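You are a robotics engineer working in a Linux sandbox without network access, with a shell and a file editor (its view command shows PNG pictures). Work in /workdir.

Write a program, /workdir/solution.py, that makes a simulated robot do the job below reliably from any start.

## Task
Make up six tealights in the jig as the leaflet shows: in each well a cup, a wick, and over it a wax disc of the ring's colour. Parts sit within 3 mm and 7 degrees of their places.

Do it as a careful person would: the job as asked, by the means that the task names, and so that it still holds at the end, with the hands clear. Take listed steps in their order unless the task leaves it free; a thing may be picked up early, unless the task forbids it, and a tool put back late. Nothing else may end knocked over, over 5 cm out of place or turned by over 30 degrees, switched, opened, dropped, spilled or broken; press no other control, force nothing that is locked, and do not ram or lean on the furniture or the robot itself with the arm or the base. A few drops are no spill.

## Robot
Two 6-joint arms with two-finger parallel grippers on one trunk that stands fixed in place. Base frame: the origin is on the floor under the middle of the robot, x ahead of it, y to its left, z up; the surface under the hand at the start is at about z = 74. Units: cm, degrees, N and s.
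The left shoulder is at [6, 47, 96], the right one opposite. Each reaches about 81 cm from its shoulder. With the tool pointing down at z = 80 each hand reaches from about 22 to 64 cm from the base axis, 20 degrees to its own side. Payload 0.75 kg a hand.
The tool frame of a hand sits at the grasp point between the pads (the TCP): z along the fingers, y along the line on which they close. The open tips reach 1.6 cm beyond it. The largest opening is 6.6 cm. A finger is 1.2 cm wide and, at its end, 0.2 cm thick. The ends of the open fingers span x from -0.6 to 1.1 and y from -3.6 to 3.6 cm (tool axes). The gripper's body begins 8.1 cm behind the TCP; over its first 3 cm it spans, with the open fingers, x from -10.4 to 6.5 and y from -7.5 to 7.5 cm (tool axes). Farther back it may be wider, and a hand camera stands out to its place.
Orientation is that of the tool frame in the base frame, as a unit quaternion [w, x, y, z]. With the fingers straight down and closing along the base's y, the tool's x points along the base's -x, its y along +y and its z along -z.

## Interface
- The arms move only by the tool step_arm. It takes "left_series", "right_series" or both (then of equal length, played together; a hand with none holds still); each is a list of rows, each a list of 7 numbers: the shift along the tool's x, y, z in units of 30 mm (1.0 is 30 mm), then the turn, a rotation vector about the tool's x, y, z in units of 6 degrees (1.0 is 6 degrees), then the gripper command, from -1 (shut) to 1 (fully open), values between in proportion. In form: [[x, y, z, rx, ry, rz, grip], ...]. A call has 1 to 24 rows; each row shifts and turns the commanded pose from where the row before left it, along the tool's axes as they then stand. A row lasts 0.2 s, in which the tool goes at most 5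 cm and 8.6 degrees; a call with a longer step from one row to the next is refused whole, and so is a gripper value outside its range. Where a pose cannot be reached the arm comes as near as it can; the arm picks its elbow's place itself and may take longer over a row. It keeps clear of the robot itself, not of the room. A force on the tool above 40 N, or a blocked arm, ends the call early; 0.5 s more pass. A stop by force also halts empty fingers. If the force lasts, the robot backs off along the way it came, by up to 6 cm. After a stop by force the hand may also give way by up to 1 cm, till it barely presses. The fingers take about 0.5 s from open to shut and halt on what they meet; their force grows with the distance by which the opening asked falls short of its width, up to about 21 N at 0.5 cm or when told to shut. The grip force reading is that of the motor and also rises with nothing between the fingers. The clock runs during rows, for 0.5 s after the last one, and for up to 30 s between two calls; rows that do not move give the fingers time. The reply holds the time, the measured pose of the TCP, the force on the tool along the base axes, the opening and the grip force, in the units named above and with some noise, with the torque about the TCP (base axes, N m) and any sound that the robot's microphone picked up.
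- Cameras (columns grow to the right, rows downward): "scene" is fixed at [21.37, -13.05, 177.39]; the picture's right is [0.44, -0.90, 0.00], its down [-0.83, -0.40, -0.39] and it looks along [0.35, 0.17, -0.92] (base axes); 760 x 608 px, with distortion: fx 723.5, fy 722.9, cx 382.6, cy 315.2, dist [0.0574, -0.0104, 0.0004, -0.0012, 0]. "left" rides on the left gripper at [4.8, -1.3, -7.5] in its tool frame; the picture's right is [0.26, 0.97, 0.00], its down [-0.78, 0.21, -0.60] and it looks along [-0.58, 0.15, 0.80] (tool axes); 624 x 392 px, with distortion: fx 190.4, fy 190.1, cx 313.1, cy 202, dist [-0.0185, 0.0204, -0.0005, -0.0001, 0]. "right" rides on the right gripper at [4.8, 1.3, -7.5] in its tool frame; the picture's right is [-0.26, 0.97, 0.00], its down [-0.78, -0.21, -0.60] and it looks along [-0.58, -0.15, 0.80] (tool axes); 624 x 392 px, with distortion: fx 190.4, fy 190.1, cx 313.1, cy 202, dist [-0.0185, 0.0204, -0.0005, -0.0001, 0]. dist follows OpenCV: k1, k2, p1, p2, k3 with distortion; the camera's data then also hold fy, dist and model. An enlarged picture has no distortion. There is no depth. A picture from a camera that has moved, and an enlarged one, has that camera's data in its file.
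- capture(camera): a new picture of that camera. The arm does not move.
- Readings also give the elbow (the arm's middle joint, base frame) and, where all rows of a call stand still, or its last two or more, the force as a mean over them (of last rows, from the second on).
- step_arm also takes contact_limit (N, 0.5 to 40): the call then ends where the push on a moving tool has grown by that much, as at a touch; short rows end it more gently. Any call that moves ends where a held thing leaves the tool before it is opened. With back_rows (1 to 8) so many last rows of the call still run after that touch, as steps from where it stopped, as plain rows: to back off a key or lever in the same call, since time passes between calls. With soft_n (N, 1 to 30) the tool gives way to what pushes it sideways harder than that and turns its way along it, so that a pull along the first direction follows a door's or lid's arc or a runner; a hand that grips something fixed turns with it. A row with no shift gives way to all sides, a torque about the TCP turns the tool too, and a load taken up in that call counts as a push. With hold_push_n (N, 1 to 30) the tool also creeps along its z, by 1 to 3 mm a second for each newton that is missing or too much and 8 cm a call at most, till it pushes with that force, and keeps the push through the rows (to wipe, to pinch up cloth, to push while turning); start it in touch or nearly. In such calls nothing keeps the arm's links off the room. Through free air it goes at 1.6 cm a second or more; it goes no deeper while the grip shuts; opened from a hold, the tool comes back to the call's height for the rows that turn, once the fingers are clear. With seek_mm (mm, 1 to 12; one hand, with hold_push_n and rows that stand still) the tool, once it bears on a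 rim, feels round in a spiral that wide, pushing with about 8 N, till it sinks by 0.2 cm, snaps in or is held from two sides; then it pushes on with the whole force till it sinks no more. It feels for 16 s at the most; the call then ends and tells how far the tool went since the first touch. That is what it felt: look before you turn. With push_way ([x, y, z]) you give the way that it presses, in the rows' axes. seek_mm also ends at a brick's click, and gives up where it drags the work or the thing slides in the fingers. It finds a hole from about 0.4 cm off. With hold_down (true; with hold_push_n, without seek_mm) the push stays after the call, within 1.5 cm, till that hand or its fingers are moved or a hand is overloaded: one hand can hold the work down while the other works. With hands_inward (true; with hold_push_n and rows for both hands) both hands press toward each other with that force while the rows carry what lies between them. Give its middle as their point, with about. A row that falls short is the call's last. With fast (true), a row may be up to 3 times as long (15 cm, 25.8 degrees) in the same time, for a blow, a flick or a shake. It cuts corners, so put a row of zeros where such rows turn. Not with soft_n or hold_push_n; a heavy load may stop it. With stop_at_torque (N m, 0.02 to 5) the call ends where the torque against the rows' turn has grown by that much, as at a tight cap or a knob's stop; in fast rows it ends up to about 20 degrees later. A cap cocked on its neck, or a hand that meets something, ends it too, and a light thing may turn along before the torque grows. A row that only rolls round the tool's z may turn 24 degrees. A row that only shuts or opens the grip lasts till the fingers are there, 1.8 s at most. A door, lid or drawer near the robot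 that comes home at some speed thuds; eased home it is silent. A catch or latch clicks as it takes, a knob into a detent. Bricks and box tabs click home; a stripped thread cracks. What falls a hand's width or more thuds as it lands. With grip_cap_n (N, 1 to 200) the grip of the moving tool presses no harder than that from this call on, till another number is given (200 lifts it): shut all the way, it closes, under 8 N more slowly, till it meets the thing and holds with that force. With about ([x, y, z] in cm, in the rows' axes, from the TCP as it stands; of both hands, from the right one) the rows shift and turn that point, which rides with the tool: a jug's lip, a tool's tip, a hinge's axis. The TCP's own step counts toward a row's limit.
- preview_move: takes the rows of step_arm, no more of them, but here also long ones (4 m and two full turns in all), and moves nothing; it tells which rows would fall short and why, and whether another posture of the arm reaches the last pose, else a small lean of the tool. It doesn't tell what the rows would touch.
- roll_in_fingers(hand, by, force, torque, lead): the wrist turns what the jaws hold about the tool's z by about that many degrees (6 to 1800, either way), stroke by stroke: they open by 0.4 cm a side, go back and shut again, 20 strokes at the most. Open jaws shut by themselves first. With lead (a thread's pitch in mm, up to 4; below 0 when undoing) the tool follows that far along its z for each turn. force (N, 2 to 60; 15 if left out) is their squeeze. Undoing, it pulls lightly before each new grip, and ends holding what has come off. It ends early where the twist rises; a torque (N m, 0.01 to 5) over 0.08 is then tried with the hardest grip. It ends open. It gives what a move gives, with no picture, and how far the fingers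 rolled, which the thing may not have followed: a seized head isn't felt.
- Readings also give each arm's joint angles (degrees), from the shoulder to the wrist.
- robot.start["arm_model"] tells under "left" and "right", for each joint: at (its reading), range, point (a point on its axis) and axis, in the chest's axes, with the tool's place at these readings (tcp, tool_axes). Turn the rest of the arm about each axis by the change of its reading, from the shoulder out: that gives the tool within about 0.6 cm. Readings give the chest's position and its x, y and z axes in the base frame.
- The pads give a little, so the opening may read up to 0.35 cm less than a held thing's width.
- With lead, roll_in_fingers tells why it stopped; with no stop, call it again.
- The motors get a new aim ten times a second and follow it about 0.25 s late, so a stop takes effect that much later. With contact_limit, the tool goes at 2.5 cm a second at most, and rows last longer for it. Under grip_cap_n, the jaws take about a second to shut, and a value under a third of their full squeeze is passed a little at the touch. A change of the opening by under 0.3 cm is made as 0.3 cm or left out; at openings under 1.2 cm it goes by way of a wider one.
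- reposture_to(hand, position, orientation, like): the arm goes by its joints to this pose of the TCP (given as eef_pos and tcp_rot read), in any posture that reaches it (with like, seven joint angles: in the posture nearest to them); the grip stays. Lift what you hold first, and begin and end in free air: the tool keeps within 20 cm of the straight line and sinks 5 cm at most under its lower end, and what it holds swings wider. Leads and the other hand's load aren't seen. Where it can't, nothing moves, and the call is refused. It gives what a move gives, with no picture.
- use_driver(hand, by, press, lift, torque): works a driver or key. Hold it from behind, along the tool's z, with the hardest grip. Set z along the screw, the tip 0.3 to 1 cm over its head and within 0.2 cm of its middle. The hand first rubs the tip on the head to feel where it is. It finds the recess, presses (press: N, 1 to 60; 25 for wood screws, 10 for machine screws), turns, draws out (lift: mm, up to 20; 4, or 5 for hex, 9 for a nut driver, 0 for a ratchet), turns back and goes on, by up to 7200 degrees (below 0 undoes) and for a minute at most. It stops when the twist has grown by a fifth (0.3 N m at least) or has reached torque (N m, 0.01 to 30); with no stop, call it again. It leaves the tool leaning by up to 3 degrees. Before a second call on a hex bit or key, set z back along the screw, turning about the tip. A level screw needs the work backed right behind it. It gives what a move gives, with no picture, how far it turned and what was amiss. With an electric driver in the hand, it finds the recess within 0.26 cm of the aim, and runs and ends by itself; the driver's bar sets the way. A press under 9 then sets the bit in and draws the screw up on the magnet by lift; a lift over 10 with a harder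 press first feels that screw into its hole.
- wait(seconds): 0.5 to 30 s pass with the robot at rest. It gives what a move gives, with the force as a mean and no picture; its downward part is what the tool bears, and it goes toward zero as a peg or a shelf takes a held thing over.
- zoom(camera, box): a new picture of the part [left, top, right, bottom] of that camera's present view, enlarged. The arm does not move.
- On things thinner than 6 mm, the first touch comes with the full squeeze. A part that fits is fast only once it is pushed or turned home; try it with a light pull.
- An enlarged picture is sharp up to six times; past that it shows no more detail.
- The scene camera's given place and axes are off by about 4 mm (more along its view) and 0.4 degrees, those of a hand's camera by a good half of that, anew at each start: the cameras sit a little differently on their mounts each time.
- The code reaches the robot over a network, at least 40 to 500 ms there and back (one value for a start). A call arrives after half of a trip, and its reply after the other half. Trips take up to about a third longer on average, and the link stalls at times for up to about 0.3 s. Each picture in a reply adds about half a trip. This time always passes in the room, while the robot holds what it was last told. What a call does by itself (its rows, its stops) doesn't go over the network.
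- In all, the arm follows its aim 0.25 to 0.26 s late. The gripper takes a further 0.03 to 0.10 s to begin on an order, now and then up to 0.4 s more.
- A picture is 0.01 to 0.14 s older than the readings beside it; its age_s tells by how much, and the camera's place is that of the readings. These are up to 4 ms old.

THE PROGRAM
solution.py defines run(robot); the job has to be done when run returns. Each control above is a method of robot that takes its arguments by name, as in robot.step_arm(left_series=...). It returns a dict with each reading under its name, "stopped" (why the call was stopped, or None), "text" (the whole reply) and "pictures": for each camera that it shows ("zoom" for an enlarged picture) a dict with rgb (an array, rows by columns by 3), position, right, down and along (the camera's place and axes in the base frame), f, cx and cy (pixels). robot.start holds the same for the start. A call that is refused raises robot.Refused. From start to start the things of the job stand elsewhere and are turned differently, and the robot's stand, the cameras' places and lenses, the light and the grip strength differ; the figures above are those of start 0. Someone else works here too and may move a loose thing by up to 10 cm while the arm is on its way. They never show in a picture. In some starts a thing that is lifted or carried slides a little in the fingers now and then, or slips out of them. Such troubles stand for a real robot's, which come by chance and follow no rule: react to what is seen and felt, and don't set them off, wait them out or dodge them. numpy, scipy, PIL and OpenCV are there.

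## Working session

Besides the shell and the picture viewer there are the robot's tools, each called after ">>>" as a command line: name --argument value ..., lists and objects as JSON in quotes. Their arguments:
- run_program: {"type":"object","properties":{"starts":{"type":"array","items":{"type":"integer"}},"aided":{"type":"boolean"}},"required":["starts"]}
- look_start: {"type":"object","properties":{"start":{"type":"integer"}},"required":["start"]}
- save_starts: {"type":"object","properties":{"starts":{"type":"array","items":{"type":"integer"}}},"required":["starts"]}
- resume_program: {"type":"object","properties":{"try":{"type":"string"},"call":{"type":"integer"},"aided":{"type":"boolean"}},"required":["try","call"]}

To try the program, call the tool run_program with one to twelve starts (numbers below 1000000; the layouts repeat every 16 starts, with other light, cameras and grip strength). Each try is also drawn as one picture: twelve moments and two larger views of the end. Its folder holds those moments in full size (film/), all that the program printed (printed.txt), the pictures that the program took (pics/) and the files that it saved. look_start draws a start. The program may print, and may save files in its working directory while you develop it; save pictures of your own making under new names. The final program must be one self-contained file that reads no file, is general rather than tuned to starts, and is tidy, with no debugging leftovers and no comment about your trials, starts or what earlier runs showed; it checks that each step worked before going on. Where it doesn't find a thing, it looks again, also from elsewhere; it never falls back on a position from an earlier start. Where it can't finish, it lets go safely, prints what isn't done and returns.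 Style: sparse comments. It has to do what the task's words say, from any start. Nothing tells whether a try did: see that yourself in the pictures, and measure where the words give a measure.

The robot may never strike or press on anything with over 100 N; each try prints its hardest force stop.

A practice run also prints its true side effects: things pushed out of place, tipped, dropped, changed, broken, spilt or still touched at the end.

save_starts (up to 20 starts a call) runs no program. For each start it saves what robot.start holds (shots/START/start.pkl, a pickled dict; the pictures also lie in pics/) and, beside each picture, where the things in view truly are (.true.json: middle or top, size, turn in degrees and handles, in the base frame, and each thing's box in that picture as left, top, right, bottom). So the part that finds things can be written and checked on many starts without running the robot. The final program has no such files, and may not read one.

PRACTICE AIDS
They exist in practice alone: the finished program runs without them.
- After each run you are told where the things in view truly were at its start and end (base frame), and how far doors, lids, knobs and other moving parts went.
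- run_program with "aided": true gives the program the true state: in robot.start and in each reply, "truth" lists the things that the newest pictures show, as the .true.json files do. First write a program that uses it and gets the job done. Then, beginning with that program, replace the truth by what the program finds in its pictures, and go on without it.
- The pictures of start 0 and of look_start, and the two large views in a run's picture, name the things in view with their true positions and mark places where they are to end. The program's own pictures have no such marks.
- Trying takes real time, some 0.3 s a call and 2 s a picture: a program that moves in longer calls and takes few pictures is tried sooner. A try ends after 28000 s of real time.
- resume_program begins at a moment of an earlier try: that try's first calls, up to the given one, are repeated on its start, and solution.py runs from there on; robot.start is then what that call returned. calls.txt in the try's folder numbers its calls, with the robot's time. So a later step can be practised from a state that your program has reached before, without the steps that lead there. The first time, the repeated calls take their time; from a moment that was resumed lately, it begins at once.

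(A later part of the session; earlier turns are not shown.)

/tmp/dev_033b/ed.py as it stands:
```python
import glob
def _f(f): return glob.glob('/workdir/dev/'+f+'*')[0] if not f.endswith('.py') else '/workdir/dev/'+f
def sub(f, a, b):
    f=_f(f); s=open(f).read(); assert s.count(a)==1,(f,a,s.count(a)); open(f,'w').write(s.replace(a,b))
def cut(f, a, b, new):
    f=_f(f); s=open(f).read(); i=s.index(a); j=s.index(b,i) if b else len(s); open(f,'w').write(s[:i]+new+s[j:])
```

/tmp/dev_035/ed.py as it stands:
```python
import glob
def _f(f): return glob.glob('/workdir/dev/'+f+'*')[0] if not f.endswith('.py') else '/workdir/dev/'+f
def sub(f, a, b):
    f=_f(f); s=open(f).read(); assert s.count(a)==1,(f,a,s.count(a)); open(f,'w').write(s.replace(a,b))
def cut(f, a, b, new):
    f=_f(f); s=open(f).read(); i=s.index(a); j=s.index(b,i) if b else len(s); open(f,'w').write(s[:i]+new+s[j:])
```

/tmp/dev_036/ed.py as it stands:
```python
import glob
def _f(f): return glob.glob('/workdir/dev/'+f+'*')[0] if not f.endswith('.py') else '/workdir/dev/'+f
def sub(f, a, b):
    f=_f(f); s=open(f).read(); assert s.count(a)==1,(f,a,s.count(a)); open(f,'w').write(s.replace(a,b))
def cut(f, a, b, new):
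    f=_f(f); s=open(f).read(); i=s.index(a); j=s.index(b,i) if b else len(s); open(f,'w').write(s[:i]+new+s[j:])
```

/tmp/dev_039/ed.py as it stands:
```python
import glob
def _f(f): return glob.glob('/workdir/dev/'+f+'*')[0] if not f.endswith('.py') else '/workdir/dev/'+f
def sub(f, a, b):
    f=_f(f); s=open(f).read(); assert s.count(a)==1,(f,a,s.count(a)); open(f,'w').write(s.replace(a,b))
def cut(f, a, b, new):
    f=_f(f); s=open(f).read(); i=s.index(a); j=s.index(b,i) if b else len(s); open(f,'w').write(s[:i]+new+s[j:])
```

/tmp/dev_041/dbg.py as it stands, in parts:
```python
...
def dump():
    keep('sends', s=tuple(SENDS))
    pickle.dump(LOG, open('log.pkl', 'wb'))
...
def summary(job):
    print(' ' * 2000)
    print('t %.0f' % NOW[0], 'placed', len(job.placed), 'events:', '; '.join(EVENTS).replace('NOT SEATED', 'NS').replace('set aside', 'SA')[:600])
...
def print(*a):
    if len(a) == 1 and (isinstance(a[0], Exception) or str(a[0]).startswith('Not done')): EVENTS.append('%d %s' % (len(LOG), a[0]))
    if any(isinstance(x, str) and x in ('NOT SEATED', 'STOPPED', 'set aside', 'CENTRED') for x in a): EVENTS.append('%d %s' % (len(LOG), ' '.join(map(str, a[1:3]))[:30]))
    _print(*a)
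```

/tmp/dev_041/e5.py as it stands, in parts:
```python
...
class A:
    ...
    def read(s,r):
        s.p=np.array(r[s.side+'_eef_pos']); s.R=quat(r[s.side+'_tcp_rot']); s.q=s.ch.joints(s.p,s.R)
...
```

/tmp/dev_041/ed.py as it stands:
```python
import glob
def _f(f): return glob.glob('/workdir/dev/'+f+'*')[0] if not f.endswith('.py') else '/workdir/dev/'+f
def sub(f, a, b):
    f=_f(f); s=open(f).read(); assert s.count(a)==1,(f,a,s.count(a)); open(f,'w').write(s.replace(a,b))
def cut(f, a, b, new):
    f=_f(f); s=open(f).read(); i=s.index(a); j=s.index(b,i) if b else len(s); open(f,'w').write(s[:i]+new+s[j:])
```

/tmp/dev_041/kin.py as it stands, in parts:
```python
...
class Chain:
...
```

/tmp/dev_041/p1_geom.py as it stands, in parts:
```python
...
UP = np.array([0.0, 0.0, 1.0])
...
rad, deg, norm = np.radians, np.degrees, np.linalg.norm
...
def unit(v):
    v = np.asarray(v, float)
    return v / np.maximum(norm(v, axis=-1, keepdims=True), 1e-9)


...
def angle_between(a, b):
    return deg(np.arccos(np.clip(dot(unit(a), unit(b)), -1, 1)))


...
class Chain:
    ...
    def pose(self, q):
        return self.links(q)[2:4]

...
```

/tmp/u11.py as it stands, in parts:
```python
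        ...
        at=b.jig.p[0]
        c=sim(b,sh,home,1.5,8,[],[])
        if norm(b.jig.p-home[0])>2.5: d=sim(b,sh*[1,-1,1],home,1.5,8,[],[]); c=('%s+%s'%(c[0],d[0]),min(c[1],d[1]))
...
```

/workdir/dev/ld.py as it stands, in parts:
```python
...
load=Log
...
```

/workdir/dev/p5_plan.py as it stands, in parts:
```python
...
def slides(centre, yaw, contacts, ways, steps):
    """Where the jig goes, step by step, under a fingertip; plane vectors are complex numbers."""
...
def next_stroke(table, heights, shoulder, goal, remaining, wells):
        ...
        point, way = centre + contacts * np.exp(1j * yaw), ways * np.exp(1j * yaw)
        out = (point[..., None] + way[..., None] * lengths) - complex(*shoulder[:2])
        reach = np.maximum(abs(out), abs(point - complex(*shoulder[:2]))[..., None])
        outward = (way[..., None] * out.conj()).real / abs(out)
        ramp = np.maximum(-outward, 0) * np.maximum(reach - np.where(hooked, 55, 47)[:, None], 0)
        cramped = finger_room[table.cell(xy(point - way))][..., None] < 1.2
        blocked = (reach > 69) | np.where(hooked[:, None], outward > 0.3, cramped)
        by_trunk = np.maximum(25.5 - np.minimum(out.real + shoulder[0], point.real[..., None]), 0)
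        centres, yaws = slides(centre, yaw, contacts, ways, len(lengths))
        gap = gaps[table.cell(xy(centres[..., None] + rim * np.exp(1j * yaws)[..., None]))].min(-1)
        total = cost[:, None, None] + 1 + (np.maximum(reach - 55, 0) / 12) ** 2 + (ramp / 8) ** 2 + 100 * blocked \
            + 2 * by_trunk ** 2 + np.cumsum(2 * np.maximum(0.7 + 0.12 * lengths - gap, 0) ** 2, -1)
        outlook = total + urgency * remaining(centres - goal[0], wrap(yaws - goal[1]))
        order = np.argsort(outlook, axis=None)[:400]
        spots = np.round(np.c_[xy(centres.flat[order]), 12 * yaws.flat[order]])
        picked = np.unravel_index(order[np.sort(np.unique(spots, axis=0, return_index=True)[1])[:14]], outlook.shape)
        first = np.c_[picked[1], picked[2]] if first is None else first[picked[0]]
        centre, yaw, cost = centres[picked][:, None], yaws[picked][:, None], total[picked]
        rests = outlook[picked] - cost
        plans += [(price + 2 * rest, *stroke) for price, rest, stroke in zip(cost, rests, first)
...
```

```bash
cd /workdir && cat > /tmp/v3.py <<'E'
exec(open('/workdir/dev/ld.py').read())
import re
rows=[]
for d in sorted(glob.glob('/workdir/runs/04[0-9]_start*')):
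    run=d.split('/')[-1]
    if not os.path.exists(d+'/log.pkl'): continue
    LL=pickle.load(open(d+'/log.pkl','rb'))
    st=pickle.load(open('/workdir/shots/%d/start.pkl'%(int(run.split('start')[1])%16),'rb'))
    S=[x for x in LL if x[0]=='sends'][0][1]['s']; del LL
    ch={s:Chain(st['arm_model'][s],np.round(st['chest position'],1)) for s in ('left','right')}
    T=open(d+'/printed.txt').read().split('\n')
    for k,l in enumerate(T):
        if ' stroke ' not in l or 'False' not in l: continue
        n=[float(x) for x in re.findall(r'-?\d+\.?\d*',l)]
        i=int(n[0]); pt=np.array(n[2:5]); way=np.r_[n[5:7],0]; length=n[7]
        ss=[s for s in S if s[0]==i]
        low=[j for j,s in enumerate(ss) if (ch[s[1]].pose(s[5])[0]+1.6*ch[s[1]].pose(s[5])[1][:,2])[2]<77.2]
        if len(low)<2: continue
        s0,s1=ss[low[0]],ss[low[-1]]; c=ch[s0[1]]
        p0,R=c.pose(s0[5]); p1,R1=c.pose(s1[5])
        out=way@unit((pt-c.shoulder)*[1,1,0])
        F=np.array(s1[7])
        rows.append((out,deg(np.arcsin(R[:,2]@way)),angle_between(R[:,2],-UP),abs(R[:,1]@way),norm(F),-F@way,F[2],'STOPPED' in T[k-1],pt[0],length,(p1-p0)@way,run))
pickle.dump(rows,open('/tmp/strokes.pkl','wb'))
rows.sort()
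for r in rows:
    if r[0]>0.35: print('out %.2f along %3.0f tilt %2.0f y.way %.1f |F| %4.0f Fway %3.0f Fz %3.0f %5s x %.0f len %.1f went %.1f %s'%r)
E
python3 /tmp/v3.py
```

```text
out 0.36 along  26 tilt 26 y.way 0.9 |F|   21 Fway  15 Fz   4 False x 34 len 6.0 went 6.7 043_start45
out 0.36 along   6 tilt 11 y.way 0.9 |F|   22 Fway  18 Fz   8 False x 31 len 6.0 went 6.5 042_start3
out 0.36 along  -3 tilt 30 y.way 0.9 |F|   23 Fway  18 Fz  10 False x 34 len 6.0 went 6.9 041_start54
out 0.36 along  -2 tilt 44 y.way 0.9 |F|   17 Fway  14 Fz   6 False x 44 len 3.0 went 3.7 041_start54
out 0.37 along  15 tilt 16 y.way 0.9 |F|   18 Fway  16 Fz   6 False x 34 len 6.0 went 6.5 042_start6
out 0.38 along  -1 tilt 25 y.way 0.9 |F|   26 Fway  21 Fz  10 False x 32 len 6.0 went 6.4 040_start33
out 0.39 along  14 tilt 15 y.way 0.9 |F|   23 Fway  17 Fz   6 False x 37 len 6.0 went 6.7 040_start33
out 0.40 along  23 tilt 23 y.way 0.8 |F|   21 Fway  12 Fz   4 False x 48 len 1.5 went 2.1 043_start58
out 0.41 along  14 tilt 14 y.way 0.9 |F|   21 Fway  17 Fz   8 False x 43 len 6.0 went 6.8 040_start32
out 0.41 along  11 tilt 12 y.way 0.9 |F|   24 Fway  19 Fz   6 False x 31 len 6.0 went 6.7 041_start46
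out 0.42 along -17 tilt 53 y.way 0.8 |F|   27 Fway  20 Fz  12 False x 33 len 2.2 went 2.6 041_start69
out 0.42 along  -1 tilt 49 y.way 0.9 |F|   27 Fway  21 Fz  13 False x 37 len 6.0 went 6.3 040_start34
out 0.42 along -17 tilt 54 y.way 0.8 |F|   29 Fway  20 Fz  14 False x 33 len 2.2 went 2.4 041_start69
out 0.43 along  19 tilt 19 y.way 0.9 |F|   22 Fway  16 Fz   6 False x 37 len 3.8 went 4.0 042_start45
out 0.43 along -15 tilt 47 y.way 0.8 |F|   28 Fway  21 Fz  13 False x 34 len 1.5 went 1.8 041_start69
out 0.43 along  -8 tilt 22 y.way 0.9 |F|   23 Fway  20 Fz   7 False x 28 len 6.0 went 6.7 043_start45
out 0.44 along  18 tilt 19 y.way 0.9 |F|    3 Fway  -1 Fz   1  True x 36 len 4.5 went 1.9 042_start45
out 0.45 along  17 tilt 25 y.way 0.9 |F|   20 Fway  14 Fz   6 False x 41 len 1.5 went 2.1 040_start41
out 0.46 along   9 tilt 10 y.way 0.9 |F|   25 Fway  20 Fz   8 False x 34 len 6.0 went 6.8 040_start39
out 0.49 along  -9 tilt 11 y.way 0.9 |F|   24 Fway  21 Fz   7 False x 27 len 6.0 went 6.6 040_start43
out 0.50 along  15 tilt 18 y.way 0.9 |F|   20 Fway  17 Fz   5 False x 31 len 4.5 went 5.2 042_start45
out 0.50 along  11 tilt 11 y.way 0.9 |F|    4 Fway   2 Fz  -0  True x 38 len 6.0 went 3.1 042_start69
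out 0.51 along  -6 tilt 23 y.way 0.8 |F|   27 Fway  22 Fz  10 False x 28 len 5.2 went 5.7 042_start69
out 0.53 along -24 tilt 24 y.way 0.8 |F|   30 Fway  24 Fz   8 False x 26 len 6.0 went 6.7 041_start46
out 0.54 along  16 tilt 16 y.way 0.8 |F|   26 Fway  20 Fz   8 False x 38 len 3.8 went 4.2 040_start38
out 0.56 along -14 tilt 19 y.way 0.8 |F|   32 Fway  26 Fz  10 False x 27 len 6.0 went 6.5 040_start41
out 0.56 along -12 tilt 54 y.way 0.8 |F|   22 Fway  17 Fz  13 False x 42 len 3.8 went 5.1 040_start34
out 0.57 along  15 tilt 16 y.way 0.8 |F|   25 Fway  21 Fz   6 False x 41 len 5.2 went 6.1 042_start3
out 0.57 along  17 tilt 17 y.way 0.8 |F|   24 Fway  19 Fz   8 False x 35 len 6.0 went 6.7 041_start57
out 0.57 along -16 tilt 29 y.way 0.8 |F|   27 Fway  22 Fz  11 False x 26 len 6.0 went 6.4 042_start45
out 0.58 along  34 tilt 34 y.way 0.7 |F|   20 Fway  17 Fz   5 False x 41 len 5.2 went 5.7 040_start39
out 0.58 along   3 tilt 24 y.way 0.8 |F|   26 Fway  22 Fz   9 False x 41 len 6.0 went 6.6 040_start38
out 0.59 along  12 tilt 12 y.way 0.8 |F|   24 Fway  20 Fz   7 False x 32 len 6.0 went 6.4 040_start34
out 0.62 along  23 tilt 24 y.way 0.7 |F|   19 Fway  17 Fz   4 False x 37 len 4.5 went 5.2 043_start57
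out 0.64 along  48 tilt 48 y.way 0.6 |F|   26 Fway  19 Fz  14 False x 37 len 2.2 went 2.7 041_start46
out 0.64 along  14 tilt 16 y.way 0.7 |F|   22 Fway  20 Fz   5 False x 43 len 4.5 went 5.2 042_start6
out 0.64 along -22 tilt 24 y.way 0.7 |F|   31 Fway  28 Fz   9 False x 25 len 6.0 went 6.5 041_start58
out 0.66 along  -6 tilt 48 y.way 0.8 |F|   28 Fway  23 Fz  11 False x 44 len 2.2 went 3.1 040_start34
out 0.66 along -14 tilt 36 y.way 0.7 |F|   27 Fway  24 Fz  12 False x 25 len 6.0 went 6.6 043_start58
out 0.67 along   8 tilt 11 y.way 0.7 |F|   29 Fway  25 Fz  10 False x 30 len 6.0 went 6.5 040_start53
out 0.68 along -38 tilt 54 y.way 0.4 |F|   31 Fway  26 Fz  13 False x 33 len 2.2 went 2.5 041_start69
out 0.72 along  -7 tilt 26 y.way 0.6 |F|   29 Fway  25 Fz  12 False x 27 len 6.0 went 6.5 042_start3
out 0.73 along  23 tilt 23 y.way 0.6 |F|   18 Fway  16 Fz   4 False x 40 len 1.5 went 2.1 043_start57
out 0.75 along   6 tilt 44 y.way 0.7 |F|    3 Fway  -3 Fz   0  True x 27 len 6.0 went 2.7 043_start8
out 0.75 along  -5 tilt 22 y.way 0.6 |F|   30 Fway  26 Fz  12 False x 28 len 5.2 went 5.9 042_start8
out 0.75 along   0 tilt 54 y.way 0.7 |F|    2 Fway   1 Fz   1  True x 26 len 6.0 went 4.0 043_start45
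out 0.76 along   3 tilt 27 y.way 0.7 |F|   26 Fway  22 Fz  11 False x 29 len 4.5 went 5.1 040_start40
out 0.80 along  -6 tilt 34 y.way 0.6 |F|   32 Fway  29 Fz  10 False x 31 len 5.2 went 5.9 040_start32
out 0.81 along  22 tilt 22 y.way 0.5 |F|   14 Fway   9 Fz  11 False x 41 len 3.8 went 4.8 043_start8
out 0.83 along   8 tilt 11 y.way 0.5 |F|   31 Fway  26 Fz  12 False x 42 len 4.5 went 5.4 040_start33
out 0.83 along  11 tilt 12 y.way 0.5 |F|   27 Fway  25 Fz   9 False x 41 len 5.2 went 5.8 040_start51
out 0.84 along  21 tilt 21 y.way 0.5 |F|    5 Fway  -5 Fz  -1  True x 38 len 3.8 went 3.2 043_start8
out 0.88 along  -6 tilt 47 y.way 0.5 |F|   25 Fway  21 Fz  13 False x 26 len 5.2 went 5.8 041_start45
out 0.93 along  20 tilt 22 y.way 0.3 |F|   19 Fway  18 Fz   4 False x 35 len 4.5 went 5.3 043_start8
out 0.93 along  12 tilt 14 y.way 0.4 |F|   26 Fway  23 Fz   7 False x 51 len 1.5 went 2.4 041_start47
out 0.99 along   8 tilt 17 y.way 0.1 |F|    7 Fway  -7 Fz  -1  True x 27 len 4.5 went 2.3 042_start69
out 0.99 along   1 tilt 17 y.way 0.2 |F|   32 Fway  28 Fz  13 False x 25 len 4.5 went 5.4 041_start69
out 0.99 along  13 tilt 30 y.way 0.1 |F|   19 Fway  18 Fz   5 False x 26 len 4.5 went 5.2 043_start69
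out 0.99 along   9 tilt 23 y.way 0.1 |F|    7 Fway  -7 Fz  -1  True x 26 len 3.0 went 2.3 042_start69
out 1.00 along  10 tilt 19 y.way 0.1 |F|    8 Fway  -7 Fz  -2  True x 26 len 4.5 went 2.0 042_start58
out 1.00 along  12 tilt 12 y.way 0.0 |F|    6 Fway  -6 Fz  -0  True x 38 len 2.2 went 2.0 042_start8
out 1.00 along  10 tilt 19 y.way 0.1 |F|    5 Fway  -4 Fz  -1  True x 26 len 3.8 went 2.0 042_start58
out 1.00 along   9 tilt 24 y.way 0.1 |F|   28 Fway  26 Fz  10 False x 26 len 3.0 went 3.6 041_start60
out 1.00 along   8 tilt 20 y.way 0.0 |F|   30 Fway  27 Fz  13 False x 27 len 3.0 went 3.6 041_start52
out 1.00 along  25 tilt 36 y.way 0.1 |F|   17 Fway  17 Fz   3 False x 27 len 4.5 went 5.2 043_start44
out 1.00 along  18 tilt 25 y.way 0.0 |F|   20 Fway  20 Fz   5 False x 27 len 2.2 went 2.9 042_start58
out 1.00 along  28 tilt 38 y.way 0.0 |F|   19 Fway  18 Fz   4 False x 27 len 4.5 went 5.2 041_start67
out 1.00 along   9 tilt 19 y.way 0.1 |F|    7 Fway  -6 Fz  -0  True x 27 len 3.0 went 1.8 042_start58
```

```bash
cd /workdir && cat > /tmp/e.py <<'E'
exec(open('/workdir/dev/ed.py').read())
sub('p5_plan', """        centres, yaws = slides(centre, yaw, contacts, ways, len(lengths))
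""", """        hemmed_in = np.maximum(23.5 - (point - 7 * way).real, 0)[..., None] * np.maximum(outward, 0) ** 2
        centres, yaws = slides(centre, yaw, contacts, ways, len(lengths))
""")
sub('p5_plan', """            + 2 * by_trunk ** 2 + np.cumsum(""", """            + 2 * by_trunk ** 2 + hemmed_in + np.cumsum(""")
E
python3 /tmp/e.py && awk 'length>120 {print FILENAME": "FNR}' dev/p?_*.py; sed -i 's/home,1.5,8/home,1.8,10/g' /tmp/u11.py; (K=1.5 python3 /tmp/u11.py 1 041_start60 041_start67 041_start52 041_start69 041_start54 041_start58 041_start46 041_start45 > /tmp/o1 &  K=1.5 python3 /tmp/u11.py 1 041_start47 041_start57 040_start32 040_start33 040_start34 040_start39 040_start40 040_start43 > /tmp/o2; wait); cat /tmp/o1 /tmp/o2
```

```text
041_start60 yaw 9 4/29 (33.0) 4/25.3 | 3/33 (31.2) 4/26.3 | 3/30 (31.8) 4/24.7 | 3/26 (32.4) 4/25.6
041_start67 yaw -1 5/29 (32.4) 6/24.9 | 4/26 (31.2) 6/26.2 | 4/29 (31.8) 7/25.9 | 4/25 (32.4) 6/26.1
041_start52 yaw -1 2/32 (34.3) 4/26.6 | 2/26 (31.2) 4/25.2 | 3/27 (31.8) 4/25.9 | 3/26 (32.4) 3/26.9
041_start69 yaw 6 3/26 (32.6) 3/25.5 | 3/26 (31.2) 4/25.1 | 3/28 (31.8) 3/25.7 | 2/26 (32.4) 3/25.4
041_start54 yaw -17 5/29 (33.6) 5/25.3 | 5/26 (31.2) 7/25.5 | 6/27 (31.8) 5/25.4 | 5/27 (32.4) 7/25.5
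041_start58 yaw 3 5/26 (34.7) 7/25.0 | 5/27 (31.2) 6/25.6 | 5/28 (31.8) 6/25.4 | 5/29 (32.4) 6/25.8
041_start46 yaw -4 3/31 (33.0) 5/26.5 | 4/26 (31.2) 4/25.3 | 3/28 (31.8) 4/25.8 | 3/30 (32.4) 5/26.3
041_start45 yaw -15 4/27 (33.1) 5/27.2 | 3/30 (31.2) STOP6(4.1,5)+STOP3(2.3,6)/24.6 | 4/25 (31.8) 5/25.5 | 4/28 (32.4) 4/25.2
041_start47 yaw 9 3/35 (33.4) 5/25.4 | 3/35 (31.2) 5/26.6 | 4/26 (31.8) 5/25.1 | 3/35 (32.4) 4/25.2
041_start57 yaw 82 3/33 (32.6) 3/26.0 | 3/28 (31.2) 5/25.4 | 3/29 (31.8) 3/25.3 | 3/28 (32.4) 3/25.8
040_start32 yaw -31 5/31 (33.1) 6/28.8 | 4/36 (31.2) 4/25.4 | 4/35 (31.8) 5/26.2 | 5/26 (32.4) 4/28.8
040_start33 yaw -90 4/29 (33.8) 4/26.9 | 5/30 (31.2) 5/25.1 | 4/30 (31.8) 4/25.3 | 4/28 (32.4) 4/25.3
040_start34 yaw -90 5/28 (33.6) 4/27.3 | 5/30 (31.2) 5/24.9 | 4/34 (31.8) 5/24.9 | 4/29 (32.4) 4/26.1
040_start39 yaw -90 4/32 (33.3) 5/26.9 | 5/33 (31.2) 5/25.2 | 4/32 (31.8) 5/25.2 | 4/28 (32.4) 4/25.5
040_start40 yaw -42 3/28 (34.1) 4/27.4 | 3/34 (31.2) 4/25.4 | 3/29 (31.8) 4/24.8 | 3/34 (32.4) 3/25.2
040_start43 yaw -84 2/30 (35.3) 2/28.7 | 3/28 (31.2) 3/24.9 | 3/29 (31.8) 4/25.6 | 3/31 (32.4) 3/25.4
```

```bash
cd /workdir && sed -i "s/print(' ' \* 2000)/print(' ' * 1900)/" dev/dbg.py && ./build.sh e14
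```

```text
(no output)
```

>>> run_program --starts '[68,48,49,50,55,56,59,61,62,63,73,83]'

```text
start 68: the program ran to its end; ended at 3026 s after 1723 calls; force stops 0; side effects: tl cup0 is still touched; picture: runs/044_start68/film.png
truly, at the start (base frame, cm): tealight jig middle [46.2, -2.8, 75.1], turned -2.0 degrees; tealight cup middle [48.0, 40.9, 75.4], turned 144.0 degrees; wick middle [68.6, 37.9, 75.7], turned 162.0 degrees; cream wax disc middle [54.7, -23.2, 75.5], turned -88.0 degrees; tealight cup middle [47.3, 29.0, 75.6], turned 90.0 degrees; wick middle [62.8, 16.6, 75.7], turned 167.0 degrees; red wax disc middle [46.2, -17.4, 75.5], turned -167.0 degrees; tealight cup middle [47.3, 22.0, 75.6], turned 90.0 degrees; wick middle [59.3, 34.1, 76.6], turned 164.0 degrees; green wax disc middle [58.7, -30.1, 75.5], turned 114.0 degrees; tealight cup middle [64.2, 34.3, 75.6], turned 73.0 degrees; wick middle [62.5, -25.5, 76.6], turned -175.0 degrees; red wax disc middle [67.3, -32.3, 75.5], turned -131.0 degrees; tealight cup middle [60.0, 28.1, 75.6], turned -16.0 degrees; wick middle [48.8, -29.6, 76.6], turned -155.0 degrees; green wax disc middle [52.6, -14.8, 75.5], turned 112.0 degrees
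truly, at the end (base frame, cm): tealight jig middle [46.1, -2.5, 75.1], turned -9.0 degrees; tealight cup middle [15.6, 26.8, 84.0], turned -80.0 degrees; wick middle [46.5, 0.7, 77.4], turned 82.0 degrees; cream wax disc middle [53.0, -0.4, 76.3], turned -74.0 degrees; tealight cup middle [46.5, 0.7, 76.3], turned 44.0 degrees; wick middle [53.0, -0.3, 77.4], turned 129.0 degrees; red wax disc middle [45.5, -5.7, 76.9], turned -140.0 degrees; tealight cup middle [53.1, -0.3, 76.3], turned 47.0 degrees; green wax disc middle [51.9, -6.7, 76.3], turned 119.0 degrees; tealight cup middle [52.0, -6.8, 76.3], turned 12.0 degrees; wick middle [45.4, -5.8, 77.4], turned -171.0 degrees; red wax disc middle [15.6, 27.0, 84.9], turned -154.0 degrees; tealight cup middle [39.0, -4.6, 76.3], turned -91.0 degrees; wick middle [39.0, -4.7, 77.4], turned -126.0 degrees; green wax disc middle [46.5, 0.7, 76.3], turned 115.0 degrees; tealight cup middle [45.5, -5.7, 76.3], turned -79.0 degrees
                                                                                                                                                                                                                                                                                                                                                                                                                                                                                                                                                                                                                                                                                                                                                                                                                                                                                                                                                                                                                                                                                                                                                                                                                                                                                                                                                                                                                                                           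                                                                                                                                                                                                                                                                                                                                                                                                                                                                                      
t 3025 placed 17 events: 31 the hand camera does not find the jig; 224 the wick is not in the fingers as it was; 226 no wick there; 259 SA; 271 SA; 309 SA; 324 NS 2; 326 CENTRED disc; 328 NS 2; 330 CENTRED disc; 332 NS 2; 362 SA; 391 the right hand is held up; 394 SA; 412 NS 1; 413 no disc there; 452 NS 1; 454 CENTRED disc; 456 NS 1; 458 CENTRED disc; 460 NS 1; 464 NS 1; 466 CENTRED disc; 468 NS 1; 470 CENTRED disc; 472 NS 1; 474 STOPPED stopped in row 5 (left; 474 stopped in row 5 (left hand): the held thing left the tool; the commanded pose is now the measured one; 543 a disc is not in sight; 600 a disc is not in si

start 48: the program ran to its end; ended at 1650 s after 898 calls; force stops 0; side effects: none; picture: runs/044_start48/film.png
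truly, at the start (base frame, cm): tealight jig middle [51.5, 10.4, 75.1], turned 149.0 degrees; tealight cup middle [49.9, 42.9, 75.6], turned -16.0 degrees; wick middle [51.6, 28.5, 76.6], turned 142.0 degrees; cream wax disc middle [65.7, -9.0, 75.5], turned -43.0 degrees; tealight cup middle [68.1, 40.0, 75.4], turned 56.0 degrees; wick middle [59.3, 34.8, 76.6], turned -136.0 degrees; red wax disc middle [68.6, -26.6, 75.2], turned -125.0 degrees; tealight cup middle [47.3, 27.0, 75.6], turned 90.0 degrees; wick middle [62.1, 30.3, 76.6], turned 153.0 degrees; green wax disc middle [53.2, -26.4, 75.5], turned 153.0 degrees; tealight cup middle [56.3, 46.0, 75.3], turned -52.0 degrees; wick middle [59.0, -12.1, 76.6], turned 144.0 degrees; red wax disc middle [60.5, -26.9, 75.5], turned 160.0 degrees; tealight cup middle [67.9, 28.3, 75.5], turned 71.0 degrees; wick middle [56.6, -9.0, 76.6], turned -58.0 degrees; green wax disc middle [51.9, -7.9, 75.5], turned 34.0 degrees
truly, at the end (base frame, cm): tealight jig middle [50.9, 10.1, 75.1], turned 140.0 degrees; tealight cup middle [47.9, 16.8, 76.3], turned -73.0 degrees; wick middle [47.8, 16.8, 77.4], turned 100.0 degrees; cream wax disc middle [57.9, 8.3, 76.3], turned -78.0 degrees; tealight cup middle [58.0, 8.3, 76.3], turned 50.0 degrees; wick middle [43.6, 11.6, 77.4], turned 162.0 degrees; red wax disc middle [52.9, 12.5, 76.3], turned -6.0 degrees; tealight cup middle [43.7, 11.7, 76.3], turned 48.0 degrees; wick middle [52.8, 12.6, 77.4], turned 105.0 degrees; green wax disc middle [48.7, 7.5, 76.3], turned 177.0 degrees; tealight cup middle [52.9, 12.6, 76.3], turned -132.0 degrees; wick middle [57.9, 8.2, 77.4], turned 155.0 degrees; red wax disc middle [53.6, 3.3, 76.3], turned -176.0 degrees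; tealight cup middle [53.7, 3.3, 76.3], turned 117.0 degrees; wick middle [48.7, 7.5, 77.4], turned -49.0 degrees; green wax disc middle [47.8, 16.8, 76.3], turned 73.0 degrees
, 12) [-4.3, -4.3, -0.2]
 335  1552     settle [ 0.8 -0.   0.6] (0.12, 0.08, 3) [-1.7, -1.5, -0.8]
 337  1560 SEATED 5 <cdisc [39.83  1.38 75.72] t0@-104 s0.51> off [ 0.03 -0.08 -0.04]
 338  1585 stroke [26.85 -1.98 76.21] [0.8  0.61] 6.00 False from [32.46  2.53 76.21] -34.67
 339  1603 stroke [31.83  1.79 76.21] [0.81 0.59] 6.00 False from [37.54  6.17 76.21] -36.10
 340  1620 stroke [32.71 14.52 76.2 ] [ 0.75 -0.66] 6.00 False from [42.17  9.82 76.2 ] -41.56
 341  1639 stroke [40.96  2.27 76.17] [0.8  0.59] 5.25 False from [46.63  6.69 76.17] -35.60
                                                                                                                                                                                                                                                                                                                                                                                                                                                                                                                                                                                                                                                                                                                                                                                                                                                                                                                                                                                                                                                                                                                                                                                                                                                                                                                                                                                                                                                                                                                                                                                                                                                                                                                               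                                                                                                                                                                                                                                             
t 1648 placed 18 events: 139 SA; 306 SA

start 49: the program ran to its end; ended at 1456 s after 912 calls; force stops 0; side effects: none; picture: runs/044_start49/film.png
truly, at the start (base frame, cm): tealight jig middle [53.5, 3.0, 75.1], turned -90.0 degrees; tealight cup middle [48.4, 41.4, 75.3], turned -42.0 degrees; wick middle [68.5, 18.9, 75.7], turned 135.0 degrees; cream wax disc middle [66.9, -20.2, 75.5], turned -146.0 degrees; tealight cup middle [40.5, 17.5, 75.3], turned 85.0 degrees; wick middle [49.0, 21.9, 76.6], turned -37.0 degrees; red wax disc middle [55.4, -11.3, 75.3], turned 118.0 degrees; tealight cup middle [58.7, 41.4, 75.3], turned 176.0 degrees; wick middle [61.7, 36.2, 76.6], turned -13.0 degrees; green wax disc middle [54.5, -30.0, 75.5], turned -90.0 degrees; tealight cup middle [67.3, 39.4, 75.6], turned -118.0 degrees; wick middle [49.6, -13.9, 76.6], turned 137.0 degrees; red wax disc middle [41.4, -11.5, 75.2], turned -23.0 degrees; tealight cup middle [55.6, 35.5, 75.6], turned 101.0 degrees; wick middle [57.3, -23.1, 76.6], turned 32.0 degrees; green wax disc middle [67.5, -10.6, 75.1], turned -51.0 degrees
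truly, at the end (base frame, cm): tealight jig middle [53.3, 4.1, 75.1], turned -90.0 degrees; tealight cup middle [50.0, 10.7, 76.3], turned -146.0 degrees; wick middle [56.4, 4.1, 77.4], turned 97.0 degrees; cream wax disc middle [50.0, 10.6, 76.3], turned -152.0 degrees; tealight cup middle [56.6, 10.7, 76.3], turned 83.0 degrees; wick middle [49.9, 10.6, 77.4], turned -65.0 degrees; red wax disc middle [56.5, 10.7, 76.3], turned 116.0 degrees; tealight cup middle [49.9, -2.5, 76.3], turned 81.0 degrees; wick middle [56.4, 10.7, 77.4], turned -56.0 degrees; green wax disc middle [49.8, -2.4, 76.3], turned -73.0 degrees; tealight cup middle [56.4, -2.5, 76.3], turned 180.0 degrees; wick middle [56.3, -2.5, 77.4], turned 142.0 degrees; red wax disc middle [49.9, 4.1, 76.3], turned -64.0 degrees; tealight cup middle [56.5, 4.1, 76.3], turned 45.0 degrees; wick middle [49.8, 4.1, 77.4], turned 65.0 degrees; green wax disc middle [56.4, 4.1, 76.3], turned -101.0 degrees
-0.03]
 333  1368 stroke [25.98 -2.47 76.19] [0.88 0.47] 6.00 False from [32.41  0.75 76.19] -79.91
 334  1385 stroke [30.53  1.63 76.22] [ 1.   -0.06] 6.00 False from [37.21  3.36 76.22] -75.50
 335  1402 stroke [34.51  4.34 76.23] [0.99 0.13] 6.00 False from [42.49  3.64 76.23] -64.46
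 336  1418 stroke [38.68  8.27 76.26] [1. 0.] 6.00 False from [47.14  4.59 76.26] -71.93
 337  1432 stroke [44.   12.37 76.24] [ 0.97 -0.23] 3.00 False from [51.57  4.83 76.24] -85.12
 338  1447 stroke [49.42 15.01 76.21] [-0.35 -0.94] 1.50 False from [53.14  4.65 76.21] -92.34
                                                                                                                                                                                                                                                                                                                                                                                                                                                                                                                                                                                                                                                                                                                                                                                                                                                                                                                                                                                                                                                                                                                                                                                                                                                                                                                                                                                                                                                                                                                                                                                                                                                                                                                                                                                                                                                                                                                                                                            
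t 1456 placed 18 events: 301 SA

start 50: the program ran to its end; ended at 1797 s after 988 calls; force stops 0; side effects: none; picture: runs/044_start50/film.png
truly, at the start (base frame, cm): tealight jig middle [53.5, -2.0, 75.1], turned -90.0 degrees; tealight cup middle [64.8, 26.1, 75.6], turned 158.0 degrees; wick middle [54.6, 11.7, 75.7], turned 0.0 degrees; cream wax disc middle [47.9, -18.2, 75.5], turned 171.0 degrees; tealight cup middle [50.0, 34.1, 75.6], turned -154.0 degrees; wick middle [45.7, 12.1, 75.7], turned 140.0 degrees; red wax disc middle [41.2, -16.4, 75.1], turned 50.0 degrees; tealight cup middle [67.2, 15.7, 75.6], turned -44.0 degrees; wick middle [54.0, 27.6, 76.6], turned 61.0 degrees; green wax disc middle [61.7, -37.6, 75.5], turned 35.0 degrees; tealight cup middle [59.0, 33.1, 75.6], turned 140.0 degrees; wick middle [50.0, -23.6, 76.6], turned 48.0 degrees; red wax disc middle [68.6, -27.5, 75.2], turned -42.0 degrees; tealight cup middle [48.6, 22.7, 75.6], turned -170.0 degrees; wick middle [58.7, -22.3, 76.6], turned 95.0 degrees; green wax disc middle [61.4, -30.8, 75.5], turned 83.0 degrees
truly, at the end (base frame, cm): tealight jig middle [52.6, -3.0, 75.1], turned -90.0 degrees; tealight cup middle [49.4, -9.6, 76.3], turned 92.0 degrees; wick middle [55.8, -3.0, 77.4], turned -19.0 degrees; cream wax disc middle [55.9, -9.6, 76.3], turned -163.0 degrees; tealight cup middle [49.2, 3.5, 76.3], turned 163.0 degrees; wick middle [55.7, 3.6, 77.4], turned 98.0 degrees; red wax disc middle [49.2, -3.1, 76.3], turned 17.0 degrees; tealight cup middle [55.9, -9.6, 76.3], turned -80.0 degrees; wick middle [49.1, 3.5, 77.4], turned 33.0 degrees; green wax disc middle [49.3, -9.6, 76.3], turned 92.0 degrees; tealight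 cup middle [49.3, -3.1, 76.3], turned 89.0 degrees; wick middle [55.8, -9.6, 77.4], turned 85.0 degrees; red wax disc middle [55.8, 3.6, 76.3], turned 77.0 degrees; tealight cup middle [55.8, 3.6, 76.3], turned 145.0 degrees; wick middle [49.2, -3.0, 77.4], turned 140.0 degrees; green wax disc middle [55.8, -3.0, 76.3], turned 127.0 degrees
.06 -2.58 76.18] -101.34
 388  1754 stroke [37.65 -4.33 76.18] [ 0.96 -0.28] 5.25 False from [44.84 -4.27 76.18] -106.05
 389  1770 stroke [ 41.34 -11.86  76.18] [0.99 0.12] 5.25 False from [49.67 -5.16 76.18] -100.97
 390  1786 stroke [ 47.69 -15.3   76.22] [0.27 0.96] 2.25 False from [52.8  -4.89 76.22] -87.68
                                                                                                                                                                                                                                                                                                                                                                                                                                                                                                                                                                                                                                                                                                                                                                                                                                                                                                                                                                                                                                                                                                                                                                                                                                                                                                                                                                                                                                                                                                                                                                                                                                                                                                                                                                                                              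                                                                                                                                                              
t 1795 placed 18 events: 101 the cup is not in the fingers as it was; 103 no cup there; 323 NS 1; 325 CENTRED disc; 327 NS 1; 329 CENTRED disc; 331 NS 1; 351 NS 1; 353 CENTRED disc; 355 NS 1; 357 CENTRED disc; 359 NS 1; 363 NS 1; 365 CENTRED disc; 367 NS 1; 369 CENTRED disc; 371 NS 1

start 55: the program ran to its end; ended at 1593 s after 931 calls; force stops 0; side effects: none; picture: runs/044_start55/film.png
truly, at the start (base frame, cm): tealight jig middle [53.5, -2.0, 75.1], turned -90.0 degrees; tealight cup middle [46.4, 35.1, 75.6], turned 153.0 degrees; wick middle [51.7, 12.0, 75.7], turned -125.0 degrees; cream wax disc middle [54.5, -17.3, 75.5], turned -47.0 degrees; tealight cup middle [47.1, 26.5, 75.6], turned 143.0 degrees; wick middle [57.5, 11.9, 75.7], turned 123.0 degrees; red wax disc middle [47.4, -16.7, 75.5], turned -167.0 degrees; tealight cup middle [60.7, 33.3, 75.6], turned 66.0 degrees; wick middle [47.3, 11.6, 74.4], turned -177.0 degrees; green wax disc middle [68.4, -22.8, 75.5], turned 80.0 degrees; tealight cup middle [53.5, 32.1, 75.6], turned 89.0 degrees; wick middle [63.6, -16.9, 76.6], turned 14.0 degrees; red wax disc middle [58.7, -35.6, 75.5], turned 99.0 degrees; tealight cup middle [67.0, 20.4, 75.4], turned -91.0 degrees; wick middle [59.3, -15.5, 76.6], turned -35.0 degrees; green wax disc middle [49.8, -28.6, 75.5], turned 1.0 degrees
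truly, at the end (base frame, cm): tealight jig middle [52.8, -3.0, 75.1], turned -91.0 degrees; tealight cup middle [49.5, 3.7, 76.3], turned 118.0 degrees; wick middle [56.0, 3.6, 77.4], turned -141.0 degrees; cream wax disc middle [49.4, 3.6, 76.3], turned -1.0 degrees; tealight cup middle [56.1, 3.6, 76.3], turned 129.0 degrees; wick middle [49.4, 3.6, 77.4], turned 113.0 degrees; red wax disc middle [49.3, -2.9, 76.3], turned -143.0 degrees; tealight cup middle [56.0, -3.0, 76.3], turned 22.0 degrees; wick middle [55.9, -3.0, 77.4], turned 115.0 degrees; green wax disc middle [55.9, -3.0, 76.3], turned 52.0 degrees; tealight cup middle [49.4, -2.9, 76.3], turned 43.0 degrees; wick middle [49.4, -2.9, 77.4], turned 52.0 degrees; red wax disc middle [56.0, 3.6, 76.3], turned 150.0 degrees; tealight cup middle [49.3, -9.5, 76.3], turned 179.0 degrees; wick middle [55.8, -9.6, 77.4], turned -26.0 degrees; green wax disc middle [49.2, -9.4, 76.3], turned 40.0 degrees
] (0.12, 0.08, 3) [-0.3, -0.7, 1.8]
 359  1514 SEATED 3 <gdisc [37.35 -0.51 75.67] t0@155 s0.48> off [-0.02  0.05 -0.1 ]
 360  1530 stroke [27.3   2.3  76.21] [ 0.92 -0.39] 6.00 False from [34.   -0.32 76.21] -94.81
 361  1548 stroke [31.85 -0.98 76.21] [ 0.99 -0.17] 6.00 False from [38.65 -2.15 76.21] -99.82
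 362  1565 stroke [36.62 -5.74 76.2 ] [1.   0.06] 3.75 False from [44.33 -3.52 76.2 ] -104.58
 363  1583 stroke [39.69 -6.63 76.21] [0.99 0.15] 6.00 False from [47.16 -3.73 76.21] -99.32
                                                                                                                                                                                                                                                                                                                                                                                                                                                                                                                                                                                                                                                                                                                                                                                                                                                                                                                                                                                                                                                                                                                                                                                                                                                                                                                                                                                                                                                                                                                                                                                                                                                                                                                                                                                                                                                                                                                                                                            
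t 1592 placed 18 events: 87 the cup is not in the fingers as it was; 89 no cup there; 190 SA; 344 SA

start 56: the program ran to its end; ended at 1470 s after 814 calls; force stops 0; side effects: none; picture: runs/044_start56/film.png
truly, at the start (base frame, cm): tealight jig middle [48.5, 4.8, 75.1], turned 139.0 degrees; tealight cup middle [47.3, 36.0, 75.6], turned 90.0 degrees; wick middle [64.6, 33.1, 76.6], turned 88.0 degrees; cream wax disc middle [62.5, -19.4, 75.5], turned -161.0 degrees; tealight cup middle [47.3, 29.0, 75.6], turned 90.0 degrees; wick middle [53.2, 21.5, 76.6], turned -69.0 degrees; red wax disc middle [61.2, -30.9, 75.5], turned 145.0 degrees; tealight cup middle [47.3, 22.0, 75.6], turned 90.0 degrees; wick middle [53.1, 36.5, 76.6], turned -110.0 degrees; green wax disc middle [48.3, -23.8, 75.5], turned -166.0 degrees; tealight cup middle [66.7, 21.3, 75.6], turned -143.0 degrees; wick middle [68.4, -29.6, 75.7], turned 122.0 degrees; red wax disc middle [55.3, -26.9, 75.5], turned -154.0 degrees; tealight cup middle [58.4, 41.6, 75.2], turned -70.0 degrees; wick middle [65.5, -24.5, 76.6], turned -55.0 degrees; green wax disc middle [53.0, -11.2, 75.2], turned -31.0 degrees
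truly, at the end (base frame, cm): tealight jig middle [48.4, 4.8, 75.1], turned 138.0 degrees; tealight cup middle [45.7, 11.6, 76.3], turned 27.0 degrees; wick middle [50.5, 7.2, 77.4], turned 63.0 degrees; cream wax disc middle [55.4, 2.7, 76.3], turned -112.0 degrees; tealight cup middle [41.3, 6.7, 76.3], turned 46.0 degrees; wick middle [41.3, 6.6, 77.4], turned -87.0 degrees; red wax disc middle [50.5, 7.1, 76.3], turned -174.0 degrees; tealight cup middle [50.6, 7.2, 76.3], turned 59.0 degrees; wick middle [45.6, 11.6, 77.4], turned -164.0 degrees; green wax disc middle [46.1, 2.4, 76.3], turned -136.0 degrees; tealight cup middle [51.0, -2.1, 76.3], turned 172.0 degrees; wick middle [55.3, 2.7, 77.4], turned 159.0 degrees; red wax disc middle [51.0, -2.1, 76.3], turned -126.0 degrees; tealight cup middle [46.1, 2.3, 76.3], turned -156.0 degrees; wick middle [46.1, 2.4, 77.4], turned -13.0 degrees; green wax disc middle [45.6, 11.6, 76.3], turned -23.0 degrees
0.05, 0.12, 12) [-1.3, -2.3, -1.3]
 316  1370     settle [ 0.3 -0.1  0.3] (0.12, 0.08, 3) [-0.5, -0.2, 3.4]
 318  1378 SEATED 5 <cdisc [41.59 -1.13 75.67] t0@173 s0.60> off [ 0.1  -0.03 -0.06]
 319  1405 stroke [26.79 -1.73 76.18] [0.86 0.51] 6.00 False from [34.42  0.73 76.18] -41.53
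 320  1424 stroke [34.13 -1.92 76.2 ] [0.92 0.39] 5.25 False from [39.37  2.58 76.2 ] -49.33
 321  1441 stroke [32.08  8.34 76.22] [ 0.9  -0.43] 4.50 False from [43.28  5.36 76.22] -43.31
 322  1458 stroke [38.7  -0.23 76.19] [0.79 0.61] 3.00 False from [45.95  3.18 76.19] -34.23
                                                                                                                                                                                                                                                                                                                                                                                                                                                                                                                                                                                                                                                                                                                                                                                                                                                                                                                                                                                                                                                                                                                                                                                                                                                                                                                                                                                                                                                                                                                                                                                                                                                                                                                                                                                                                                                                                                                                                                            
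t 1468 placed 18 events: 303 SA

start 59: the program ran to its end; ended at 1658 s after 1055 calls; force stops 0; side effects: none; picture: runs/044_start59/film.png
truly, at the start (base frame, cm): tealight jig middle [46.9, 4.4, 75.1], turned -84.0 degrees; tealight cup middle [46.5, 21.7, 75.6], turned -3.0 degrees; wick middle [68.8, 26.7, 75.7], turned 149.0 degrees; cream wax disc middle [60.5, -27.3, 75.5], turned 70.0 degrees; tealight cup middle [67.4, 21.6, 75.5], turned 128.0 degrees; wick middle [53.5, 23.5, 76.6], turned -164.0 degrees; red wax disc middle [66.7, -18.4, 75.5], turned 105.0 degrees; tealight cup middle [59.3, 33.1, 75.6], turned 86.0 degrees; wick middle [69.3, 32.1, 74.4], turned 79.0 degrees; green wax disc middle [57.6, -21.7, 75.5], turned -88.0 degrees; tealight cup middle [57.8, 38.8, 75.6], turned 79.0 degrees; wick middle [65.0, -8.5, 74.4], turned 2.0 degrees; red wax disc middle [48.4, -28.5, 75.5], turned -6.0 degrees; tealight cup middle [66.6, 37.5, 75.6], turned -148.0 degrees; wick middle [45.2, -9.3, 74.4], turned -175.0 degrees; green wax disc middle [51.8, -12.4, 75.5], turned 168.0 degrees
truly, at the end (base frame, cm): tealight jig middle [46.5, 4.3, 75.1], turned -85.0 degrees; tealight cup middle [42.6, 10.6, 76.3], turned -11.0 degrees; wick middle [49.6, 4.6, 77.4], turned 120.0 degrees; cream wax disc middle [50.2, -2.0, 76.3], turned 121.0 degrees; tealight cup middle [50.3, -2.0, 76.3], turned 11.0 degrees; wick middle [42.6, 10.5, 77.4], turned 172.0 degrees; red wax disc middle [49.1, 11.2, 76.3], turned 162.0 degrees; tealight cup middle [43.2, 4.0, 76.3], turned 39.0 degrees; wick middle [49.1, 11.1, 77.4], turned 55.0 degrees; green wax disc middle [49.6, 4.6, 76.3], turned -46.0 degrees; tealight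 cup middle [49.2, 11.1, 76.3], turned 50.0 degrees; wick middle [50.2, -2.0, 77.4], turned 137.0 degrees; red wax disc middle [43.1, 4.1, 76.3], turned 36.0 degrees; tealight cup middle [43.7, -2.5, 76.3], turned 162.0 degrees; wick middle [43.6, -2.5, 77.4], turned -147.0 degrees; green wax disc middle [43.6, -2.5, 76.3], turned -160.0 degrees
     settle [ 0.1  0.3 -0.6] (0.05, 0.12, 12) [-1.4, -0.2, 2.1]
 380  1589     settle [0.  0.8 0.1] (0.12, 0.08, 3) [2.8, 2.7, -1.5]
 382  1596 SEATED 5 <cdisc [37.06 -5.74 75.77] t0@153 s0.67> off [-0.04  0.01  0.  ]
 383  1618 stroke [27.46 -1.64 76.21] [0.99 0.15] 6.00 False from [34.93  1.27 76.21] -99.31
 384  1634 stroke [32.26 -0.03 76.24] [0.94 0.34] 5.25 False from [39.08  2.27 76.24] -87.82
 385  1650 stroke [37.08  2.65 76.22] [0.9  0.43] 3.00 False from [43.93  3.52 76.22] -82.81
                                                                                                                                                                                                                                                                                                                                                                                                                                                                                                                                                                                                                                                                                                                                                                                                                                                                                                                                                                                                                                                                                                                                                                                                                                                                                                                                                                                                                                                                                                                                                                                                                   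                                                                                                                                                                                                                                                                                                                                                         
t 1658 placed 18 events: 133 the left hand is held up; 136 SA; 177 SA; 212 SA; 224 SA; 262 SA; 274 SA

start 61: the program ran to its end; ended at 1637 s after 967 calls; force stops 0; side effects: none; picture: runs/044_start61/film.png
truly, at the start (base frame, cm): tealight jig middle [51.4, 2.4, 75.1], turned 165.0 degrees; tealight cup middle [47.2, 34.9, 75.6], turned 88.0 degrees; wick middle [65.9, 34.3, 76.6], turned 142.0 degrees; cream wax disc middle [45.6, -21.7, 75.5], turned 169.0 degrees; tealight cup middle [47.0, 27.9, 75.6], turned 88.0 degrees; wick middle [55.0, 33.4, 76.6], turned 84.0 degrees; red wax disc middle [52.8, -12.3, 75.5], turned 18.0 degrees; tealight cup middle [48.2, 22.1, 75.6], turned -163.0 degrees; wick middle [65.2, 37.9, 76.6], turned -40.0 degrees; green wax disc middle [60.8, -22.6, 75.5], turned -109.0 degrees; tealight cup middle [56.6, 39.1, 75.5], turned 28.0 degrees; wick middle [67.0, -15.2, 76.6], turned 143.0 degrees; red wax disc middle [49.4, -33.6, 75.5], turned -79.0 degrees; tealight cup middle [66.7, 20.8, 75.6], turned 122.0 degrees; wick middle [55.1, -25.2, 76.6], turned -61.0 degrees; green wax disc middle [66.5, -27.1, 75.5], turned -53.0 degrees
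truly, at the end (base frame, cm): tealight jig middle [52.0, 1.9, 75.1], turned 170.0 degrees; tealight cup middle [46.0, 6.3, 76.3], turned 47.0 degrees; wick middle [58.9, 3.9, 77.4], turned 120.0 degrees; cream wax disc middle [59.0, 3.9, 76.3], turned -164.0 degrees; tealight cup middle [52.5, 5.1, 76.3], turned 67.0 degrees; wick middle [46.0, 6.2, 77.4], turned 65.0 degrees; red wax disc middle [52.5, 5.1, 76.3], turned 45.0 degrees; tealight cup middle [44.9, -0.2, 76.3], turned 161.0 degrees; wick middle [52.5, 5.0, 77.4], turned -76.0 degrees; green wax disc middle [51.3, -1.4, 76.3], turned -74.0 degrees; tealight cup middle [51.3, -1.4, 76.3], turned -55.0 degrees; wick middle [44.8, -0.3, 77.4], turned -152.0 degrees; red wax disc middle [57.7, -2.6, 76.3], turned -96.0 degrees; tealight cup middle [57.8, -2.5, 76.3], turned 102.0 degrees; wick middle [57.7, -2.6, 77.4], turned -25.0 degrees; green wax disc middle [46.0, 6.2, 76.3], turned 15.0 degrees
 [27.23 -1.36 75.74] t0@-149 s0.53> off [-0.06 -0.03  0.04]
 338  1558 stroke [28.83 -5.47 76.14] [0.54 0.84] 6.00 False from [34.55  0.15 76.14] -14.96
 339  1574 stroke [28.66  7.37 76.18] [ 0.69 -0.72] 6.00 False from [38.3   3.76 76.18] -28.24
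 340  1592 stroke [30.93 -1.2  76.22] [ 1.   -0.02] 5.25 False from [42.37  0.7  76.22] -19.00
 341  1609 stroke [36.1  -1.3  76.21] [0.99 0.12] 4.50 False from [46.9   0.85 76.21] -10.85
 342  1627 stroke [42.23 -5.32 76.19] [0.37 0.93] 2.25 False from [50.84  1.01 76.19] -3.92
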